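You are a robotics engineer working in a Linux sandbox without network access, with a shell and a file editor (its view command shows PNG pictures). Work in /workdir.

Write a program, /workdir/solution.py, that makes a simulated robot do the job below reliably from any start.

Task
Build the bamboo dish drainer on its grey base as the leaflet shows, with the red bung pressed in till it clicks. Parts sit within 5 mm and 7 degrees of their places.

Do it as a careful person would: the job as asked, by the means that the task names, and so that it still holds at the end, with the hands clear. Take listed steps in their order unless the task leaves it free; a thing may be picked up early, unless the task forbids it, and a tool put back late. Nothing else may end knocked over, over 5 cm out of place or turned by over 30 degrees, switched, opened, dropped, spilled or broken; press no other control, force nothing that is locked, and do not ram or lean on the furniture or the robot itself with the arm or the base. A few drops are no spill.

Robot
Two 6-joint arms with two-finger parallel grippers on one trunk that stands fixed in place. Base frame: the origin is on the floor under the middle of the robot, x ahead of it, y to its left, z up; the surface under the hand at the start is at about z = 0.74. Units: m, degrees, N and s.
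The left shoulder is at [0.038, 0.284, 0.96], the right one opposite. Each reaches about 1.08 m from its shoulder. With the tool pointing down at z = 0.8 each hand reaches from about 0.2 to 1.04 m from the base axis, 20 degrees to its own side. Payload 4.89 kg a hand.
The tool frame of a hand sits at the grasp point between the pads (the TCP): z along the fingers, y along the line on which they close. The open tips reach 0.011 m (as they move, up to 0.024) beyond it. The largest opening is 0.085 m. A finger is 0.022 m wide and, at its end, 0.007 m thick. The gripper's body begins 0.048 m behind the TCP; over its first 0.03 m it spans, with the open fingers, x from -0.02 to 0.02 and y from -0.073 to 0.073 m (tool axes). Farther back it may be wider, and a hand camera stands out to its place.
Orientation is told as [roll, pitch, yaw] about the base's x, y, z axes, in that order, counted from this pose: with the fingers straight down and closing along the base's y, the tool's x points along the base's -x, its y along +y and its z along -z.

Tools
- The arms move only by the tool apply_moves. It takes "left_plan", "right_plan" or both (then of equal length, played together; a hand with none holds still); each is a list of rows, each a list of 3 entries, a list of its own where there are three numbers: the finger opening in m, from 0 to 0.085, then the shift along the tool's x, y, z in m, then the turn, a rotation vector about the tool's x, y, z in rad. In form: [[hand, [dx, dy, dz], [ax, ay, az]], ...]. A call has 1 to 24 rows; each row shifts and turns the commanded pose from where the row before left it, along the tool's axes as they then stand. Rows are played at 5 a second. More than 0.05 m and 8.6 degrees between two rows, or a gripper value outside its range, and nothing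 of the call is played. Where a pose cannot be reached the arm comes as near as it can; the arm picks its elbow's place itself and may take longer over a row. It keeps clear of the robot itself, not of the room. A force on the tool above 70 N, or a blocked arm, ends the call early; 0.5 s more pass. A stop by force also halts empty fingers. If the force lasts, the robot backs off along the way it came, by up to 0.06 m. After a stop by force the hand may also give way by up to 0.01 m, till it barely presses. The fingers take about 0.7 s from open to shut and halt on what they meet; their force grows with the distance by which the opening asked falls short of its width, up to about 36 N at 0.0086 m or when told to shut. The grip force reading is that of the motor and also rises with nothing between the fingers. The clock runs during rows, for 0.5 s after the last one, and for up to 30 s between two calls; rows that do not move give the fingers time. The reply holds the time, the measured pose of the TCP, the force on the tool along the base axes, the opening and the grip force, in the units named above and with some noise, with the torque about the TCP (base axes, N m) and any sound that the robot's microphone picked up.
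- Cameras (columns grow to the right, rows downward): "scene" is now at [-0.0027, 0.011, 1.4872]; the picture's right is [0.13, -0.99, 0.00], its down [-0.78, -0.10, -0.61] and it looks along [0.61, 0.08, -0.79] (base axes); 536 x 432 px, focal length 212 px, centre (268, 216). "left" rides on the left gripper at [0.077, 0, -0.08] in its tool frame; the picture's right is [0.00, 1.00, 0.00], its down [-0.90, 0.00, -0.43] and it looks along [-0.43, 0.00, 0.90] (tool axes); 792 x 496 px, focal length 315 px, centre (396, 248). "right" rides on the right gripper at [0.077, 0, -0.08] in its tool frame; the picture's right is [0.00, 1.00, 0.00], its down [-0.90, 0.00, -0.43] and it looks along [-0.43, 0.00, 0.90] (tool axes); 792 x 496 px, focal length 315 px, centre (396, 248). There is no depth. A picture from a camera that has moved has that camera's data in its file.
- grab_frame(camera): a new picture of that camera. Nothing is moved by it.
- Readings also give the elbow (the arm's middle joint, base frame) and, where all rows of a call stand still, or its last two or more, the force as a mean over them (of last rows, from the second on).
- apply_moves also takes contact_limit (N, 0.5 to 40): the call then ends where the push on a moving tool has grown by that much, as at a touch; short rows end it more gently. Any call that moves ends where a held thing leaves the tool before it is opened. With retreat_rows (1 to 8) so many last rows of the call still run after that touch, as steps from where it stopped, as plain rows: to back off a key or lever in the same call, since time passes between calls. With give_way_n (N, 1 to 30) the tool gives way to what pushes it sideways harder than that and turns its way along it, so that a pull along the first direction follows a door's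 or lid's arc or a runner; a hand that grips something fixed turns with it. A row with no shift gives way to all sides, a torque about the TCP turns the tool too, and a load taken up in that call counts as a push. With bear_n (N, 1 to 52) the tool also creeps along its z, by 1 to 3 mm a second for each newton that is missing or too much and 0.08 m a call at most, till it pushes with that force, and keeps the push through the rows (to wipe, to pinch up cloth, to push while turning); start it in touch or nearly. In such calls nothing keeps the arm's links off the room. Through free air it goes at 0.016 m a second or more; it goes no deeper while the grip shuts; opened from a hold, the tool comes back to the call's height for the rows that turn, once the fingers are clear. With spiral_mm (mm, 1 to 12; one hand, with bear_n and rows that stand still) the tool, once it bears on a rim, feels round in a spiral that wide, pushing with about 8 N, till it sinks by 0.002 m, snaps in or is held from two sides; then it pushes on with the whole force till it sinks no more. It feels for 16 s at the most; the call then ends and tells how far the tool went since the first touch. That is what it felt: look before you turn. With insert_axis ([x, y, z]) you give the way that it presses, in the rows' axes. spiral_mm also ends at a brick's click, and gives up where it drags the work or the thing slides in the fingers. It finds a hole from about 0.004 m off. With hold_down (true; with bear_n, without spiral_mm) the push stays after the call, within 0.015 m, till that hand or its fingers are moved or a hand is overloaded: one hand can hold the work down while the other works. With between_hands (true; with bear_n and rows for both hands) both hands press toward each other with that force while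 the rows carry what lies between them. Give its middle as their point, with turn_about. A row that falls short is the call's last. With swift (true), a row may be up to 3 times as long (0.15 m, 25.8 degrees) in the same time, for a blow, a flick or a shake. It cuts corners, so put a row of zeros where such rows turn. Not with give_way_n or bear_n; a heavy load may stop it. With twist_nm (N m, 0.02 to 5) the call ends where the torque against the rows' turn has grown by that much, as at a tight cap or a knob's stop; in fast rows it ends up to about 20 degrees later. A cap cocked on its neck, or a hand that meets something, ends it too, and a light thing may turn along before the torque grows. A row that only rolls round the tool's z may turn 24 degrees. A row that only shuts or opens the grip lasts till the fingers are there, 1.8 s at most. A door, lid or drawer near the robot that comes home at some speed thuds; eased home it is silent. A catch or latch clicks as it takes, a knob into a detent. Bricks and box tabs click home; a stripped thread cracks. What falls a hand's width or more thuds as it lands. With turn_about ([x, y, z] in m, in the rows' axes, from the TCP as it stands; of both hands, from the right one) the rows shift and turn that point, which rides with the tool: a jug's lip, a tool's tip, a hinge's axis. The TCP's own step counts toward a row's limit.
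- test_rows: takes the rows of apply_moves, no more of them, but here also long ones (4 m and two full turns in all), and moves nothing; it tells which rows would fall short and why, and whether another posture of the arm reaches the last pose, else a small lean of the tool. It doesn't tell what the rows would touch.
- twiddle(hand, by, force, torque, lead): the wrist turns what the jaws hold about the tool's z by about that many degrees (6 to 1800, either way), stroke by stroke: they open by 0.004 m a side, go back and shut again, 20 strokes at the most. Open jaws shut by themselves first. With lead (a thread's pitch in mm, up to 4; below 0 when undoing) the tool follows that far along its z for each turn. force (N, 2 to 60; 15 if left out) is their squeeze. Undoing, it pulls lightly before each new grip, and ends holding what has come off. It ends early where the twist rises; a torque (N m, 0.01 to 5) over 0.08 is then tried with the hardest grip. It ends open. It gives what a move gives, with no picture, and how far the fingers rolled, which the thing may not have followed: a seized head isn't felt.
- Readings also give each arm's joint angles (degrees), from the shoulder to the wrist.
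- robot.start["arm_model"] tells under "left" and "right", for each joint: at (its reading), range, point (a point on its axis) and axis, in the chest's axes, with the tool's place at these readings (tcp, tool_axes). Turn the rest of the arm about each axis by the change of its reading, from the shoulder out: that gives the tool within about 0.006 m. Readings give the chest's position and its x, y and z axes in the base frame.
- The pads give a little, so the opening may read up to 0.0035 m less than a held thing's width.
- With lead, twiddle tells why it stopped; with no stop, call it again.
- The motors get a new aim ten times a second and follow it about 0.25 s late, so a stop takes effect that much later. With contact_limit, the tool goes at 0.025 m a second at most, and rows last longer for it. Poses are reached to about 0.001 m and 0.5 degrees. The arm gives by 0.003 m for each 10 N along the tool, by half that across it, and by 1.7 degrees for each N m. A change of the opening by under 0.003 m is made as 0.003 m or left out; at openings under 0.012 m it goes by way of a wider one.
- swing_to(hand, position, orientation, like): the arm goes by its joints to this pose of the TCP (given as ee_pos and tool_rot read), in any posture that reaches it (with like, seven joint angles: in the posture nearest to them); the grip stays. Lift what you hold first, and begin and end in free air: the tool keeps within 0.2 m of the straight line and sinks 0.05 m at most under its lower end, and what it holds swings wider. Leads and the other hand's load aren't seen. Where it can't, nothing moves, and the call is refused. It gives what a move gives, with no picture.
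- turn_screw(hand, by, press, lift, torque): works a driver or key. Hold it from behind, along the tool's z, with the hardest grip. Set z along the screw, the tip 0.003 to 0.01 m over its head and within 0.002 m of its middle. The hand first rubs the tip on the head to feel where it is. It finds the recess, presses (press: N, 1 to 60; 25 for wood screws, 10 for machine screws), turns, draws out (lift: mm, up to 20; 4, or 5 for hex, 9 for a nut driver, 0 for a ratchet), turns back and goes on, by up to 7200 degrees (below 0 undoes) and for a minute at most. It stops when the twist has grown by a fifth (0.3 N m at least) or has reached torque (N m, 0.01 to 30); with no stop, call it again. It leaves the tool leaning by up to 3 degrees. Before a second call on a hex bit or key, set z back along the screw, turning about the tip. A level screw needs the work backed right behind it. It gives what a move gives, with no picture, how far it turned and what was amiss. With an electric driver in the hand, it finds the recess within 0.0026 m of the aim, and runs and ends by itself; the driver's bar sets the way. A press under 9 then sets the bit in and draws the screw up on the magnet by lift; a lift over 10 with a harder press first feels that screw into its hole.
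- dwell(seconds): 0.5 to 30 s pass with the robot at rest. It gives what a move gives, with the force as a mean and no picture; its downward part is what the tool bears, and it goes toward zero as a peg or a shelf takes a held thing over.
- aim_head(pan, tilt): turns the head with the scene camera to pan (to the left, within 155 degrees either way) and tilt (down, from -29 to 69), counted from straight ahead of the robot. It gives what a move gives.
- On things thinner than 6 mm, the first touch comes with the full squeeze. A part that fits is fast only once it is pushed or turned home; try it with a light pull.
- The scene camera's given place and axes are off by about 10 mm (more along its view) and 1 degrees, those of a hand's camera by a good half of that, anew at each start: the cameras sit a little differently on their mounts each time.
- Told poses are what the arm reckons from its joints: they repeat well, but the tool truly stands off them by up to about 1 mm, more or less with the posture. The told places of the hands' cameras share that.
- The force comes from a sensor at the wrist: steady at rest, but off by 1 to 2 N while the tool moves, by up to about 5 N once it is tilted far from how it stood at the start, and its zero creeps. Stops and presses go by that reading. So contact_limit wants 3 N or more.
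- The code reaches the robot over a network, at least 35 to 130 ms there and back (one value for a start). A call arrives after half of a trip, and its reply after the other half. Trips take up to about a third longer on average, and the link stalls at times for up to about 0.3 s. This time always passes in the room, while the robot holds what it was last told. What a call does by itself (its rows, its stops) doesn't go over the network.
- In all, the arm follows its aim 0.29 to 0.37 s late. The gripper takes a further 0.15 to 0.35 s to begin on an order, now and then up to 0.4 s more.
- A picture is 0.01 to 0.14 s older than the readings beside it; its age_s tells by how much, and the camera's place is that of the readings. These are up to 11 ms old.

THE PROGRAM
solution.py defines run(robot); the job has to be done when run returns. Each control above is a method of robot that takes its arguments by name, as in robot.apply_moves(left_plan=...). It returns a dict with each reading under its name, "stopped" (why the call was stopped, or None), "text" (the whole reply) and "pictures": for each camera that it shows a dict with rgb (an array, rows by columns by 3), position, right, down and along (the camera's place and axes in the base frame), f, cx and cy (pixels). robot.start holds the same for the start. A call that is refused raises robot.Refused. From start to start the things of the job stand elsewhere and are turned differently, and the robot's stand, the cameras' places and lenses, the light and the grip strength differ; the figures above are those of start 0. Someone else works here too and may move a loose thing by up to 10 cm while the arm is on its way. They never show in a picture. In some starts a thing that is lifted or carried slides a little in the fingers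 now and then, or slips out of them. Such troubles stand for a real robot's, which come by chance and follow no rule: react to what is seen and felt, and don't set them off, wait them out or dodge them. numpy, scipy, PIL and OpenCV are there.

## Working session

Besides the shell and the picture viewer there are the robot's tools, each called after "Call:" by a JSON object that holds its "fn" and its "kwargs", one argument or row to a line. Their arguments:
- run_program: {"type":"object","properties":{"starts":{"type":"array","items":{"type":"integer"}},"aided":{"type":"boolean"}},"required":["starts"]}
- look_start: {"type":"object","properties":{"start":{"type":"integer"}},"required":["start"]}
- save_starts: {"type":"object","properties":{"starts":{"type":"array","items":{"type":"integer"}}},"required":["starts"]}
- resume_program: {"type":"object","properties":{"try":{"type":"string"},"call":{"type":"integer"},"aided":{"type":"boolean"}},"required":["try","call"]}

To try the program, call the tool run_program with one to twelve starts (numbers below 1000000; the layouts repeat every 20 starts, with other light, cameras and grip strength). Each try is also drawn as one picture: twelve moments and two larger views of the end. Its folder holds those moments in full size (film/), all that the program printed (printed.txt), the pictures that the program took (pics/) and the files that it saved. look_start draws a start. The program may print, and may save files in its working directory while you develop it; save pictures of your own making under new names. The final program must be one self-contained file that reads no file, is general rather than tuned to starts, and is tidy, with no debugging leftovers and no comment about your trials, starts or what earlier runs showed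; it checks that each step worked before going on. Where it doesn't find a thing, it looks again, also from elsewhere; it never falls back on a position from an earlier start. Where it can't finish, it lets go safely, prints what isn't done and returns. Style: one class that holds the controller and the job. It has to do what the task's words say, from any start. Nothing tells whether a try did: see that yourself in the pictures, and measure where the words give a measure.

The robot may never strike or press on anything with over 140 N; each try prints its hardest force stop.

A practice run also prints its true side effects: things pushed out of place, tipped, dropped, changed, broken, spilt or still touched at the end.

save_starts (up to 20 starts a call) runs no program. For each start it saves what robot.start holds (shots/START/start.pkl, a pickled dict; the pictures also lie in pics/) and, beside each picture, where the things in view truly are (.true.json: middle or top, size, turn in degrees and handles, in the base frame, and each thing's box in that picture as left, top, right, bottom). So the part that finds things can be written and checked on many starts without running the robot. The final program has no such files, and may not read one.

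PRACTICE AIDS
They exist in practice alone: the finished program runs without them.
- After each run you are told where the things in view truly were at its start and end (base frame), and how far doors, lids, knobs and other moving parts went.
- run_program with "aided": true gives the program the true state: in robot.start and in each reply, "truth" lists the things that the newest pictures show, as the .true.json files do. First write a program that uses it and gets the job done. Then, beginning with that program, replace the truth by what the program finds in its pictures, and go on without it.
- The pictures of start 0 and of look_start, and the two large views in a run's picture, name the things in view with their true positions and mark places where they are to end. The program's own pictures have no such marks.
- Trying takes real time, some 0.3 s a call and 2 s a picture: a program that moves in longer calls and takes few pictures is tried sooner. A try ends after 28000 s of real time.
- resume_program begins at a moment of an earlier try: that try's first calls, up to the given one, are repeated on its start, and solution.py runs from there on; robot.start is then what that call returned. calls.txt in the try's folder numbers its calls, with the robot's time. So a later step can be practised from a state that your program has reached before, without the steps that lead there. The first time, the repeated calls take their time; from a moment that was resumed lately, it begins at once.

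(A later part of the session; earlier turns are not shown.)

```bash
cd /workdir; cat tools/exp1.py; cat tools/dims.py; cat tools/base.py
```

```text
import pickle
np.set_printoptions(precision=2,suppress=True,linewidth=200)
M0=make_pose(Rotation.from_matrix([[0,-.9026,-.4305],[1,0,0],[0,-.4305,.9026]]).as_matrix(),[.077,0,-.08])
MOUNT={'left':M0@twist_pose(np.r_[np.array([.519,-5.742,6.367])*MM,np.array([-.117,-.173,.17])*DEG]),'right':M0@twist_pose(np.r_[np.array([3.654,2.752,12.142])*MM,np.array([-.62,.155,-.599])*DEG])}
def down(p,yaw=0,pitch=0): return make_pose(turn(EZ*yaw*DEG)@turn(EY*pitch*DEG)@TOOL_DOWN,p)
class X:
    def __init__(s,r):
        s.r=r; s.st=r.start; s.aim={h:s.tool(h) for h in HANDS}; s.g={h:min(.085,s.st[h+'_finger_gap']) for h in HANDS}; s.n=0
    def tool(s,h): return make_pose(Rotation.from_euler('xyz',s.st[h+'_tool_rot'],degrees=True).as_matrix()@TOOL_DOWN,s.st[h+'_ee_pos'])
    def go(s,h,T,g=None,rest=0,step=.045,say='',**kw):
        if g is not None: s.g[h]=g
        A=s.aim[h]; d=pose_offset(T,A); n=int(max(1,np.ceil(np.linalg.norm(d[:3])/step),np.ceil(np.linalg.norm(d[3:])/.14)))
        P=[make_pose(turn(d[3:]*i/n)@A[:3,:3],A[:3,3]+d[:3]*i/n) for i in range(n+1)]+[T]*rest
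        rows=[[s.g[h],(invert(a)@b)[:3,3].tolist(),turn_vector((invert(a)@b)[:3,:3]).tolist()] for a,b in zip(P,P[1:])]
        for i in range(0,len(rows),24): s.st=s.r.apply_moves(**{h+'_plan':rows[i:i+24]},**kw)
        s.aim[h]=s.tool(h) if s.st['stopped'] or 'bear_n' in kw else T
        if say: print(say,s.tool(h)[:3,3]*1000,'F',s.st[h+'_force'],s.st[h+'_wrist_torque'],'gap',s.st[h+'_finger_gap'],s.st[h+'_grip_force'],'t',s.st['time_s'],(s.st['stopped'] or '')[:170 if 'bear_n' in kw else 30],[(k,v) for k,v in s.st.items() if 'sound' in k or 'hear' in k or 'spiral' in k or 'felt' in k])
        return s.st['stopped']
    def grip(s,h,g,say=''): s.go(h,s.aim[h],g=g,rest=1,say=say)
    def look(s,h):
        p=s.r.grab_frame(camera=h)['pictures'][h]; s.n+=1
        pickle.dump(dict(p,st={k:v for k,v in s.st.items() if k!='pictures'}),open(f'{h[0].upper()}{s.n}.pkl','wb'))
        v=View(p,MOUNT[h],h,s.tool(h),s.st[h+'_finger_gap']); return v,[(v.tool@p,x) for p,x in hand_boxes(v.gap)]
    def settle(s,h,held,goal,tip):
        for i in range(4):
            e=(carry_points(goal,tip)-carry_points(s.tool(h)@held,tip))*[1,1,0]
            if np.linalg.norm(e)<.3*MM: break
            s.go(h,shifted(s.aim[h],e*.8))
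        print('  settled',i,(carry_points(goal,tip)-carry_points(s.tool(h)@held,tip))*1000,pose_offset(s.tool(h)@held,goal)[3:]/DEG)
def bx(shape,pose): return [(pose@make_pose(pos=c),h) for c,h in shape.bounds]
REST=[.003,.003,.001,.002,.002,.03]; I=np.eye(4)
def run(robot):
    x=X(robot); h='left'
    tray=make_pose(pos=(.6298,.1077,.74))
    def move(h,shape,pose,goal,gz,g0,depth,yaw0,yaw1,others,tip,zs=.9):
        x.go(h,down([*pose[:2,3],zs],yaw0),g=g0); G=down(pose[:3,3]+[0,0,gz-.024],yaw0)
        x.go(h,G,rest=1); x.grip(h,0,'grip'); held=invert(x.tool(h))@pose
        if shape in (FOOT,RAIL): held=make_pose(TOOL_DOWN@turn(EZ*(heading(pose)-yaw0*DEG)),[held[0,3],0,held[2,3]])
        else: held[1,3]=0
        x.go(h,shifted(G,[0,0,.025]),step=.008); x.go(h,down([*pose[:2,3],zs],yaw0),say='lifted')
        goal=make_pose((down([0,0,0],yaw1)@held)[:3,:3] if shape is PEG else goal[:3,:3],goal[:3,3])
        T=goal@invert(held); x.go(h,make_pose(T[:3,:3],[*T[:2,3],zs])); x.go(h,shifted(T,[0,0,depth+.012]),rest=2)
        v,b=x.look(h); h2,q,n=fit_pose(shape,held,[(v,b,v.tool)],[.002,.001,.001,.01,.01,.01]); print('held',pose_offset(h2,held)*[1e3,1e3,1e3,57,57,57],q,n)
        for sh,p in others:
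            p2,q,n=fit_pose(sh,p,[(v,b+bx(shape,v.tool@h2),I)],REST); print('other',pose_offset(p2,p)*[1e3,1e3,1e3,57,57,57],q,n)
        held=h2; T=goal@invert(held)
        x.go(h,shifted(T,[0,0,depth+.002])); x.settle(h,held,goal,np.array(tip))
        x.go(h,shifted(x.aim[h],[0,0,-depth-.008]),step=.005,contact_limit=4,say='down'); z=((x.tool(h)@held)-goal)[2,3]; print('  above',z*1000)
        if z>depth-.003:
            x.go(h,x.aim[h],rest=2,bear_n=8,spiral_mm=3,say='spiral'); print('   ',[l for l in x.st['text'].split('\n') if not l.startswith(('left','right','chest','head','time'))]); z=((x.tool(h)@held)-goal)[2,3]; print('  above',z*1000)
        x.go(h,x.aim[h],rest=4,bear_n=8,say='bear'); print('  above',((x.tool(h)@held)-goal)[:3,3]*1000)
        x.grip(h,g0,'open'); x.go(h,make_pose(T[:3,:3],[*T[:2,3],.9 if zs<.91 else zs-.04]),rest=2)
        v,b=x.look(h); p,q,n=fit_pose(shape,goal,[(v,b,I)],[.003,.003,.003,.02,.02,.03]); print('RESULT',pose_offset(p,goal)*[1e3,1e3,1e3,57,57,57],q,n,'\n')
        return p
    feet=[]
    for y,gy in ((.365,-.07),(.417,.14)):
        feet.append(move(h,FOOT,make_pose(pos=(.58,y,.76)),tray@make_pose(pos=(0,gy,.018)),-.006,.034,.008,0,0,[(TRAY,tray)],[0,0,0]))
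    rails=[]
    for y,gx in ((.469,.042),(.521,-.042)):
        c=(feet[0][:3,3]+feet[1][:3,3])/2
        rails.append(move(h,RAIL,make_pose(pos=(.6,y,.761)),make_pose(turn(-EZ*np.pi/2),[c[0]+gx,c[1],.746+.014+.004]),-.006,.034,.019,0,-90,[(TRAY,tray)]+[(FOOT,f) for f in feet],[0,0,0]))
    x.go(h,down([.5,.4,1.0]))
    h='right'; x.go(h,down([.55,-.1,1.0]))
    x.go(h,down([.66,.14,.88]),rest=2); v,b=x.look(h); rails=[fit_pose(RAIL,p,[(v,b,I)],REST)[0] for p in rails]; print([p[:3,3]*1000 for p in rails]); x.go(h,down([.6,.1,.97]))
    for i,(px,py) in enumerate([(.609,-.152),(.609,-.202),(.609,-.252),(.609,-.302),(.657,-.202)]):
        move(h,PEG,make_pose(pos=(px,py,.799)),make_pose(pos=carry_points(rails[0],[-HOLE_PLACES[i],0,.013-.018+.05])),.02,.026,.018,0,0,[(RAIL,rails[0])],[0,0,-.05],.97)
import sys,pickle; sys.path.insert(0,'src')
import a_core
from a_core import *
np.set_printoptions(precision=3,suppress=True,linewidth=200)
M0=make_pose(Rotation.from_matrix([[0,-.9026,-.4305],[1,0,0],[0,-.4305,.9026]]).as_matrix(),[.077,0,-.08])
MOUNT={'left':M0@twist_pose(np.r_[np.array([.18,-6,6.5])*MM,np.array([-.05,-.14,.07])*DEG]),'right':M0@twist_pose(np.r_[np.array([4.17,2.56,11.8])*MM,np.array([-.59,.23,-.5])*DEG])}
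def load(n,run='004_start0',hand=None):
    p=pickle.load(open(f'runs/{run}/{n}.pkl','rb')); h=hand or ('right' if n[0]=='R' else 'left'); st=p['st']
    T=make_pose(Rotation.from_euler('xyz',st[h+'_tool_rot'],degrees=True).as_matrix()@TOOL_DOWN,st[h+'_ee_pos'])
    return View(p,MOUNT[h],h,T,st[h+'_finger_gap'])
def hb(v): return [(v.tool@p,h) for p,h in hand_boxes(v.gap)]
def draw(v,sights,s=3,crop=True):
    uv=np.vstack([v.project(carry_points(g.carrier@p,g.points)) for g,p in sights])
    lo=np.maximum(uv.min(0)-12,0).astype(int); hi=(uv.max(0)+12).astype(int)
    im=cv2.resize(np.clip(255*(v.rgb[lo[1]:hi[1],lo[0]:hi[0],::-1]/255)**.8,0,255).astype('u1'),None,fx=s,fy=s,interpolation=cv2.INTER_CUBIC)
    for g,p in sights:
        m,w,_,_=g.measure(p,1.5)
        for q,mi,wi in zip(v.project(carry_points(g.carrier@p,g.points)),m,w):
            c=(255,0,0) if wi<.3 else (0,255,0) if abs(mi)<.7 else (0,0,255)
            x,y=((q-lo+.5)*s-.5).round().astype(int); im[max(y,0):y+2,max(x,0):x+2]=c
    return im[::-1,::-1]
def tile(ims,W=1600):
    rows=[];cur=[];w=0
    for im in ims:
        im=im[:,:W]
        if w+im.shape[1]>W: rows.append(cur);cur=[];w=0
        cur.append(im);w+=im.shape[1]
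    rows.append(cur); out=[]
    for r in rows:
        h=max(i.shape[0] for i in r); x=np.hstack([np.pad(i,((0,h-i.shape[0]),(0,0),(0,0))) for i in r]); out.append(np.pad(x,((0,0),(0,W-x.shape[1]),(0,0))))
    return np.vstack(out)
def fitdims(build,par,bodies,free=None,tune=False,reaches=(4,3,2,1.5,1.2,1.2,1.2),pads=(),extra=(),ps=None):
    """bodies: list of [pose, views]; dims are solved by how the solids' faces move."""
    names=[k for k in par if free is None or k in free]
    nb=len(bodies); n=len(names)+6*nb+12+6
    for reach in reaches:
        sh=build(par); H=np.eye(n)*1e-6; g=np.zeros(n); tot=[]
        for bi,(pose,views) in enumerate(bodies):
            for v in views:
                oc=hb(v)+[(p2@make_pose(pos=c),h) for bj,(p2,_) in enumerate(bodies) if bj!=bi and np.linalg.norm(p2[:3,3]-pose[:3,3])>.01 for c,h in sh.bounds]+list(extra)
                s=Sighting(v,sh,pose,oc); m,w,Jb,Jc=s.measure(pose,reach)
                J=np.zeros((len(m),n)); o=len(names)+6*bi; J[:,o:o+6]=Jb
                if tune: o=len(names)+6*nb+6*HANDS.index(v.hand); J[:,o:o+6]=Jc
                for k,name in enumerate(names):
                    q=dict(par); q[name]+=.01; so=build(q,True); d=np.zeros((len(m),3))
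                    for (ad,rd,c,h),(_,_,c2,h2) in zip(sh.solids,so):
                        r=s.points-c; e=1e-6
                        if rd:
                            rr=np.hypot(*r[:,:2].T); ins=(rr<h[0]+e)&(abs(r[:,2])<h[2]+e); on=ins&(abs(rr-h[0])<e)
                            d[on,:2]=(c2-c)[:2]+r[on,:2]/h[0]*(h2-h)[0]
                        else: ins=(abs(r)<h+e).all(1)
                        for a in (2,) if rd else range(3):
                            on=ins&(abs(abs(r[:,a])-h[a])<e); d[on,a]=(c2-c)[a]+np.sign(r[on,a])*(h2-h)[a]
                    J[:,k]=dot(Jb[:,:3],d)/.01
                w=w/(1+(m/(.4*reach))**2); H+=J.T@(J*w[:,None]); g+=J.T@(w*m); tot.append(abs(m[w>.1]))
            o=len(names)+6*bi; H[o:o+6,o:o+6]+=np.diag(1/np.array(ps or [.01,.01,.01,1e-5,1e-5,.1])**2)
        for v in pads:
            sp=PadShape(v.gap); s=Sighting(v,sp,np.eye(4),(),v.tool); m,w,Jb,Jc=s.measure(np.eye(4),reach)
            J=np.zeros((len(m),n)); o=len(names)+6*nb+6*HANDS.index(v.hand); J[:,o:o+6]=Jc
            P=a_core.PAD
            for k,(key,i) in enumerate((('x',None),('y',0),('y',1),('y',2),('top',None),('tip',None))):
                old=P[key]; P[key]=old+.01 if i is None else [x+.01*(j==i) for j,x in enumerate(old)]
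                d=PadShape(v.gap).lines[0]-sp.lines[0]; P[key]=old
                J[:,n-6+k]=dot(Jb[:,:3],d)/.01*(key!='x')
            w=w/(1+(m/(.4*reach))**2); H+=J.T@(J*w[:,None]); g+=J.T@(w*m)
        H[:len(names),:len(names)]+=np.eye(len(names))*.3
        x=np.linalg.solve(H,g)
        for k,name in enumerate(names): par[name]+=x[k]
        for bi,b in enumerate(bodies): o=len(names)+6*bi; b[0]=b[0]@twist_pose(x[o:o+6])
        for hi,h in enumerate(HANDS): o=len(names)+6*nb+6*hi; MOUNT[h][:]=MOUNT[h]@twist_pose(x[o:o+6])
        P=a_core.PAD; P['y']=[a+b for a,b in zip(P['y'],x[n-5:n-2])]; P['top']+=x[n-2]; P['tip']+=x[n-1]
    print({k:round(float(v),2) for k,v in par.items()},'median',np.median(np.concatenate(tot)))
    for p,_ in bodies: print('  pose',p[:3,3]*1000,turn_vector(p[:3,:3])/DEG)
    return build(par)
def showm():
    for h in HANDS: d=invert(M0)@MOUNT[h]; print(h,d[:3,3]*1000,turn_vector(d[:3,:3])/DEG)
import time, pickle
import numpy as np
from scipy.spatial.transform import Rotation as Ro
np.set_printoptions(precision=4,suppress=True,linewidth=200)
R0=np.diag([-1.,1,-1])
def rpy(r=0,p=0,y=0): return Ro.from_euler('xyz',[r,p,y],degrees=True).as_matrix()@R0
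class X:
    def __init__(s,robot):
        s.r=robot; s.st=robot.start; s.g={h:min(.085,s.st[h+'_finger_gap']) for h in ('left','right')}; s.n=0
    def pose(s,h): return np.array(s.st[h+'_ee_pos']), rpy(*s.st[h+'_tool_rot'])
    def rows(s,h,p,R,g,step=.045,ast=8.0,nmin=1):
        p0,Ra=s.pose(h); p=np.array(p,float)
        rv=Ro.from_matrix(Ra.T@R).as_rotvec()
        n=int(max(nmin,np.ceil(np.linalg.norm(p-p0)/step),np.ceil(np.degrees(np.linalg.norm(rv))/ast)))
        out=[]
        for i in range(n):
            Ri=Ra@Ro.from_rotvec(rv*i/n).as_matrix()
            out.append([g,(Ri.T@(p-p0)/n).tolist(),(rv/n).tolist()])
        return out
    def go(s,h,p,R=None,g=None,hold=0,step=.045,**kw):
        if R is None: R=s.pose(h)[1]
        if g is None: g=s.g[h]
        s.g[h]=g
        rows=s.rows(h,p,R,g,step)+[[g,[0,0,0],[0,0,0]]]*hold
        for i in range(0,len(rows),24):
            t=time.time()
            s.st=s.r.apply_moves(**{h+'_plan':rows[i:i+24]},**kw)
            q,Rq=s.pose(h)
            print('go',h,np.array(p),'err',(q-p)*1000,np.degrees(Ro.from_matrix(Rq@R.T).as_rotvec()),'F',s.st[h+'_force'],'gap',s.st[h+'_finger_gap'],s.st[h+'_grip_force'],s.st['stopped'],list(s.st['pictures']),'t',s.st['time_s'],round(time.time()-t,2))
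            if s.st['stopped']: break
        return s.st
    def pic(s,c,name):
        t=time.time()
        r=s.r.grab_frame(camera=c)
        p=dict(r['pictures'][c]); p['st']={k:v for k,v in s.st.items() if k!='pictures'}; p['reply']={k:v for k,v in r.items() if k!='pictures'}
        pickle.dump(p,open(name+'.pkl','wb'))
        print('pic',name,p['position'],p['age_s'],round(time.time()-t,2))
        return r
CAM=np.array([.077,0,-.0805]); CAL=np.array([-.43,0,.903])
def lookpose(target,dist,yaw,pitch,roll=0):
    R=Ro.from_euler('z',yaw,degrees=True).as_matrix()@rpy(roll,pitch,0)
    cam=np.array(target)-dist*(R@CAL)
    return cam-R@CAM,R
```

```bash
cd /workdir; cat runs/006_start0/printed.txt | cut -c1-330 | head -150; cat runs/006_start0/calls.txt | head -60
```

```text
grip [581.7 364.9 772. ] F [-0.5, -0.5, 3.8] [0.01, -0.03, -0.01] gap 0.018 36.4 t 4.6  []
lifted [579.9 365.9 899.5] F [-0.2, -0.1, -0.8] [0.0, -0.01, -0.01] gap 0.018 35.9 t 7.1  []
held [ 1.56 -0.01 -0.2   0.02 -0.47  0.11] 0.8444330119645417 179
other [-0.06 -0.07 -0.16 -0.06  0.21 -0.11] 0.7941506728511163 397
  settled 3 [  0.65  -0.37 -10.92] [-0.12  0.03 -0.11]
down [632.7  38.2 777.8] F [0.1, 0.0, -0.5] [0.01, 0.02, -0.02] gap 0.018 36.0 t 16.5 stopped in row 3 (left hand):  []
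  above 8.016023264590167
spiral [630.2  37.3 769.8] F [-4.2, -1.8, 9.3] [0.11, 0.08, -0.11] gap 0.018 36.1 t 34.4  []
    ['the left tool went since the first touch: [-0.0024, -0.0006, 0.0]', 'stops so far: 1, the hardest at 70 N']
  above -0.011593164381706877
bear [630.5  37.3 769.7] F [-4.2, -2.1, 9.2] [0.1, 0.04, -0.1] gap 0.018 36.2 t 36.0  []
  above [-2.45 -0.49 -0.11]
open [630.6  37.3 769.8] F [0.0, 0.0, 0.0] [0.01, 0.01, 0.01] gap 0.034 0.0 t 37.9  []
RESULT [-2.54 -0.19 -0.22  0.01  0.16  0.13] 0.9586952555232903 256 

grip [584.4 419.6 771.7] F [-2.3, -0.9, 10.5] [-0.04, 0.18, 0.03] gap 0.018 36.0 t 45.4  []
lifted [578.8 417.1 897.4] F [-0.2, 0.2, -0.9] [-0.01, -0.03, 0.0] gap 0.018 36.1 t 48.1  []
held [ 1.26 -0.01  0.67  0.07  0.34 -0.04] 0.9723693523426001 184
other [ 1.61  0.12 -0.54  0.02  0.    0.27] 0.4150105728288374 169
  settled 1 [-0.23 -0.11 -8.27] [ 0.03 -0.46  0.04]
down [635.3 248.  777.8] F [0.0, -0.2, -0.6] [0.04, -0.02, -0.01] gap 0.018 35.7 t 55.7 stopped in row 2 (left hand):  []
  above 7.3580754214775945
spiral [632.2 245.9 770.1] F [-0.1, -0.5, 0.6] [0.0, 0.03, 0.01] gap 0.018 35.3 t 64.6 stopped in row 3 (left hand): it sank and bears again, or is held from two sides; the commanded pose is now the measured one []
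    ['the left tool went since the first touch: [-0.0034, -0.0018, -0.0048]', 'stops so far: 2, the hardest at 84 N', 'stopped in row 3 (left hand): it sank and bears again, or is held from two sides; the commanded pose is now the measured one']
  above -0.08780623138604504
bear [632.2 246.  770. ] F [-2.7, 0.4, 9.9] [-0.04, 0.0, 0.02] gap 0.018 35.9 t 66.2  []
  above [-3.67 -1.66 -0.2 ]
open [632.2 245.9 770.2] F [0.1, -0.2, 0.3] [0.01, 0.02, 0.02] gap 0.034 0.1 t 68.3  []
RESULT [-3.88 -1.65 -0.48 -0.03 -0.14  0.06] 0.98828125 256 

grip [601.1 469.7 771.8] F [0.1, 0.0, 2.4] [0.06, -0.1, -0.01] gap 0.0201 36.1 t 75.0  []
lifted [599.6 468.9 898.8] F [0.1, 0.1, -1.2] [0.0, 0.02, -0.01] gap 0.0201 35.6 t 77.5  []
held [ 1.18  0.08  0.82 -0.    0.09  0.08] 0.9792746113989638 193
other [-0.1   0.12  2.53 -0.06  0.   -0.39] 0.539711174460188 310
other [ 0.58 -0.27  0.08  0.   -0.01 -1.07] 0.7043356024473765 20
other [ 0.2  -0.22 -0.3  -0.01  0.01 -0.07] 0.9215686274509803 102
  settled 0 [  0.    -0.23 -20.16] [-0.01 -0.1   0.22]
down [668.9 139.  782.3] F [-0.1, -1.0, -0.8] [0.01, -0.06, -0.01] gap 0.0201 35.5 t 84.8 stopped in row 5 (left hand):  []
  above 6.660468852194512
bear [668.7 139.1 773.7] F [0.3, -3.5, 1.7] [-0.06, -0.02, -0.03] gap 0.0201 35.7 t 86.5  []
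  above [ 0.2  -0.57 -1.94]
open [668.6 140.1 772.7] F [0.1, -0.3, 0.5] [0.06, -0.01, 0.02] gap 0.034 0.1 t 87.9  []
RESULT [ 0.37 -0.49 -1.64  0.    0.01  0.25] 1.0 344 

grip [604.2 524.2 771.7] F [0.0, -0.4, 0.6] [-0.02, 0.04, 0.0] gap 0.0201 35.8 t 96.1  []
lifted [598.9 520.4 901.1] F [0.0, -0.1, -1.2] [0.03, 0.0, -0.01] gap 0.0201 35.7 t 98.6  []
held [0.1  0.09 1.15 0.02 0.31 0.06] 0.9695743980435657 199
other [ 0.22  0.09  0.62 -0.02 -0.02 -0.03] 0.4099154711310619 303
other [-0.19 -0.76  0.01  0.   -0.   -0.57] 0.75 28
other [ 0.38 -0.15 -0.15 -0.03  0.01 -0.23] 0.7272169866065301 132
  settled 3 [ -0.66  -0.27 -22.09] [ 0.21 -0.28 -0.05]
down [584.4 136.7 782.4] F [0.2, -1.4, -1.2] [-0.02, -0.01, -0.02] gap 0.0201 35.7 t 109.6 stopped in row 6 (left hand):  []
  above 6.570622823148908
bear [584. 137. 774.] F [0.0, -3.2, 1.4] [-0.01, 0.01, -0.01] gap 0.0201 35.7 t 111.2  []
  above [-0.45 -0.51 -1.84]
open [584.2 137.  773. ] F [0.0, 0.1, 0.4] [0.0, 0.01, 0.04] gap 0.034 0.0 t 112.7  []
RESULT [-0.15 -0.71 -1.57 -0.1   0.    0.2 ] 1.0 346 

[array([668.33, 142.01, 762.62]), array([584.2 , 141.93, 763.03])]
grip [ 609.7 -151.4  800.3] F [0.9, -0.2, 12.7] [0.01, 0.15, -0.02] gap 0.0121 35.4 t 128.3  []
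lifted [ 608.6 -152.   970.2] F [1.2, -0.5, -0.2] [0.06, 0.18, -0.01] gap 0.0121 35.5 t 131.2  []
held [ 0.39 -0.06 -0.45  0.13 -0.45 -0.  ] 0.8598491617346679 44
other [ 0.07  0.22  0.55 -0.01 -0.09 -0.04] 0.9289472312210858 489
  settled 3 [  0.05  -0.66 -19.61] [-0.03 -0.35  0.1 ]
down [669.1 222.6 826.7] F [1.0, -0.4, -0.2] [0.06, 0.15, -0.01] gap 0.0121 36.1 t 141.1 stopped in row 2 (right hand): []
  above 18.314371762475858
spiral [668.2 219.6 811.9] F [1.5, 1.3, 0.2] [0.04, 0.19, 0.01] gap 0.0121 35.8 t 147.8 stopped in row 3 (right hand): it sank and bears again, or is held from two sides; the commanded pose is now the measured one []
    ['the right tool went since the first touch: [-0.0011, -0.0033, 0.0003]', 'stops so far: 4, the hardest at 84 N', 'stopped in row 3 (right hand): it sank and bears again, or is held from two sides; the commanded pose is now the measured one']
  above 3.509621563161369
bear [668.5 219.8 811.7] F [0.3, -0.3, 7.2] [-0.03, 0.23, 0.0] gap 0.0121 36.0 t 149.5  []
  above [-0.65 -2.3   3.31]
open [668.5 219.7 812.1] F [1.3, 0.1, 0.7] [-0.01, 0.2, 0.0] gap 0.0264 0.0 t 151.4  []
RESULT [ 0.3  -1.76 -0.71  0.03  0.17 -0.  ] 0.8072070250146778 166 

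grip [ 611.4 -201.8  800.3] F [0.8, 0.2, 22.3] [-0.13, 0.19, -0.01] gap 0.0121 35.9 t 159.0  []
lifted [ 609.4 -202.7  965.8] F [1.5, 0.7, 0.4] [-0.11, 0.23, -0.02] gap 0.0121 36.2 t 161.9  []
held [ 0.31 -0.11  0.57  0.24  0.45 -0.  ] 0.9485622960307895 49
other [-0.28 -1.62  0.1  -0.01 -0.09  0.02] 0.8967585686196294 538
  settled 3 [  0.74   0.09 -31.67] [ 1.96 -0.35  0.23]
down [670.6 188.9 840.1] F [1.6, 0.5, 2.3] [-0.05, 0.26, -0.01] gap 0.0121 36.3 t 171.4 stopped in row 2 (right hand): []
  above 30.634722179460063
spiral [671.2 186.8 821.3] F [1.7, 0.0, 2.0] [-0.11, 0.28, 0.01] gap 0.0121 36.6 t 188.5 stopped in row 3 (right hand): it sank and bears again, or is held from two sides; the commanded pose is now the measured one []
    ['the right tool went since the first touch: [0.0, -0.0026, -0.0184]', 'stops so far: 4, the hardest at 84 N', 'stopped in row 3 (right hand): it sank and bears again, or is held from two sides; the commanded pose is now the measured one']
  above 11.82564331525171
bear [671.7 186.7 820.8] F [0.1, -1.8, 6.7] [0.0, 0.28, 0.0] gap 0.0121 35.4 t 190.2  []
  above [ 0.87 -3.36 11.33]
open [671.7 186.4 821.4] F [0.5, -1.2, 1.3] [0.02, 0.07, 0.0] gap 0.0264 0.0 t 192.0  []
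RESULT [ 0.36  0.13 -0.84 -0.23 -0.09  0.  ] 0.7456341180742591 166 

grip [ 610.9 -251.7  800.5] F [0.9, -1.9, 18.4] [-0.29, 0.12, 0.0] gap 0.0121 36.3 t 200.6  []
lifted [ 608.1 -251.   969.1] F [0.7, 0.2, -0.5] [-0.04, 0.13, -0.02] gap 0.0121 36.0 t 204.3  []
held [ 1.65 -0.38  0.24  0.15  0.12 -0.  ] 0.9710775395271631 38
other [ 0.06  0.35  0.13 -0.01 -0.08  0.07] 0.8561633811711808 539
  settled 3 [  0.16  -0.88 -31.55] [ 1.55 -0.58 -0.19]
down [672.  158.3 839.8] F [1.4, 0.4, 2.4] [-0.04, 0.22, 0.0] gap 0.0121 35.9 t 214.0 stopped in row 2 (right hand): []
  above 30.41077648866397
spiral [672.2 157.1 832.8] F [1.8, -2.2, 4.0] [0.09, 0.33, 0.02] gap 0.0121 35.7 t 231.2  []
    ['the right tool went since the first touch: [-0.0002, -0.0016, -0.0067]', 'stops so far: 4, the hardest at 84 N']
  above 23.421442432104868
bear [672.4 156.8 829.5] F [0.0, -2.5, 4.7] [0.11, 0.12, 0.03] gap 0.0121 35.9 t 232.9  []
  above [ 0.63 -1.56 20.12]
open [672.2 155.6 830.4] F [0.7, -0.6, 1.5] [-0.07, 0.15, 0.01] gap 0.026 0.1 t 235.2  []
RESULT [ 0.69 -0.11 -1.14 -0.74 -0.02  0.01] 0.798247533385292 166 

grip [ 610.1 -301.2  800.7] F [1.3, 1.4, 14.3] [-0.1, 0.23, -0.02] gap 0.0121 35.8 t 243.1  []
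lifted [ 609.1 -300.9  970.6] F [1.1, 0.9, -0.5] [-0.12, 0.15, -0.02] gap 0.0121 36.0 t 246.0  []
held [ 3.16  0.08  0.3   0.64  0.15 -0.01] 0.893863799061836 46
other [ 0.19 -0.23  0.18  0.   -0.08 -0.06] 0.810590111335611 537
  settled 3 [  0.08  -0.08 -31.04] [ 1.35 -0.55 -0.08]
down [672.6 124.6 839.8] F [0.3, 0.0, 0.8] [0.0, 0.07, -0.02] gap 0.0121 35.9 t 254.9 stopped in row 2 (right hand): []
  above 30.12115447243091
spiral [673.5 123.  821.5] F [1.3, -0.8, 2.0] [-0.08, 0.23, 0.02] gap 0.0121 35.4 t 273.3 stopped in row 3 (right hand): it sank and bears again, or is held from two sides; the commanded pose is now the measured one []
    ['the right tool went since the first touch: [0.0004, -0.0023, -0.0181]', 'stops so far: 4, the hardest at 84 N', 'stopped in row 3 (right hand): it sank and bears again, or is held from two sides; the commanded pose is now the measured one']
  above 11.829790123175087
bear [673.8 122.8 820.7] F [-0.1, -2.0, 7.9] [0.03, 0.26, 0.03] gap 0.0121 35.5 t 274.9  []
  above [ 1.24 -2.99 11.03]
open [674.1 121.6 822.2] F [1.1, -3.4, 2.9] [0.12, 0.21, 0.02] gap 0.026 0.0 t 277.0  []
RESULT [ 0.84  0.48 -1.95 -0.08  0.26  0.  ] 0.7339113151382545 166 

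grip [ 658.8 -201.1  800.6] F [1.2, 0.3, 15.9] [-0.1, 0.26, 0.0] gap 0.0121 35.6 t 284.3  []
lifted [ 657.3 -200.7  969.2] F [1.0, 1.0, -0.5] [-0.15, 0.14, -0.02] gap 0.0121 35.8 t 287.2  []
held [ 3.5  -0.22  0.37  0.06  0.24 -0.  ] 0.8924394376943584 44
other [ 0.28  0.65 -0.07  0.   -0.09 -0.1 ] 0.7754319046442484 538
  settled 3 [ -0.72  -1.15 -31.01] [ 1.34 -0.46 -0.09]
down [674.5  94.2 840.4] F [0.8, -0.2, 3.1] [0.07, 0.16, -0.02] gap 0.0121 35.7 t 296.4 stopped in row 3 (right hand): []
  above 30.674694708563877
spiral [677.2  94.6 838.6] F [0.3, 0.2, 5.8] [0.13, 0.13, -0.02] gap 0.0121 36.0 t 313.6  []
    ['the right tool went since the first touch: [0.0024, 0.0002, -0.0016]', 'stops so far: 4, the hardest at 84 N']
  above 28.864126112678413
bear [677.1  93.7 838.6] F [1.2, -0.1, 6.7] [0.17, 0.23, -0.02] gap 0.0121 36.3 t 315.2  []
  above [ 3.43 -0.48 28.86]
open [676.8  93.4 839.7] F [1.3, -2.0, 2.6] [0.07, 0.25, 0.01] gap 0.026 0.1 t 317.1  []
RESULT [ 0.26 -1.17  0.37 -0.92  0.58  0.01] 0.16300529685366968 166 

1 1.7 s apply_moves
2 3.1 s apply_moves
3 4.6 s apply_moves
4 5.7 s apply_moves
5 7.1 s apply_moves
6 9.3 s apply_moves
7 11.0 s apply_moves
8 11.1 s grab_frame
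9 12.0 s apply_moves
10 12.8 s apply_moves
11 13.7 s apply_moves
12 14.5 s apply_moves
13 15.4 s apply_moves
14 16.5 s apply_moves
15 34.4 s apply_moves
16 36.0 s apply_moves
17 37.9 s apply_moves
18 39.5 s apply_moves
19 39.6 s grab_frame
20 42.1 s apply_moves
21 43.8 s apply_moves
22 45.4 s apply_moves
23 46.7 s apply_moves
24 48.1 s apply_moves
25 50.4 s apply_moves
26 52.9 s apply_moves
27 52.9 s grab_frame
28 53.8 s apply_moves
29 54.7 s apply_moves
30 55.7 s apply_moves
31 64.6 s apply_moves
32 66.2 s apply_moves
33 68.3 s apply_moves
34 70.0 s apply_moves
35 70.0 s grab_frame
36 71.9 s apply_moves
37 73.3 s apply_moves
38 75.0 s apply_moves
39 76.0 s apply_moves
40 77.5 s apply_moves
41 80.6 s apply_moves
42 82.2 s apply_moves
43 82.3 s grab_frame
44 83.2 s apply_moves
45 84.8 s apply_moves
46 86.5 s apply_moves
47 87.9 s apply_moves
48 89.5 s apply_moves
49 89.6 s grab_frame
50 92.7 s apply_moves
51 94.6 s apply_moves
52 96.1 s apply_moves
53 97.1 s apply_moves
54 98.6 s apply_moves
55 101.6 s apply_moves
56 103.3 s apply_moves
57 103.5 s grab_frame
58 104.4 s apply_moves
59 105.2 s apply_moves
60 106.1 s apply_moves
```

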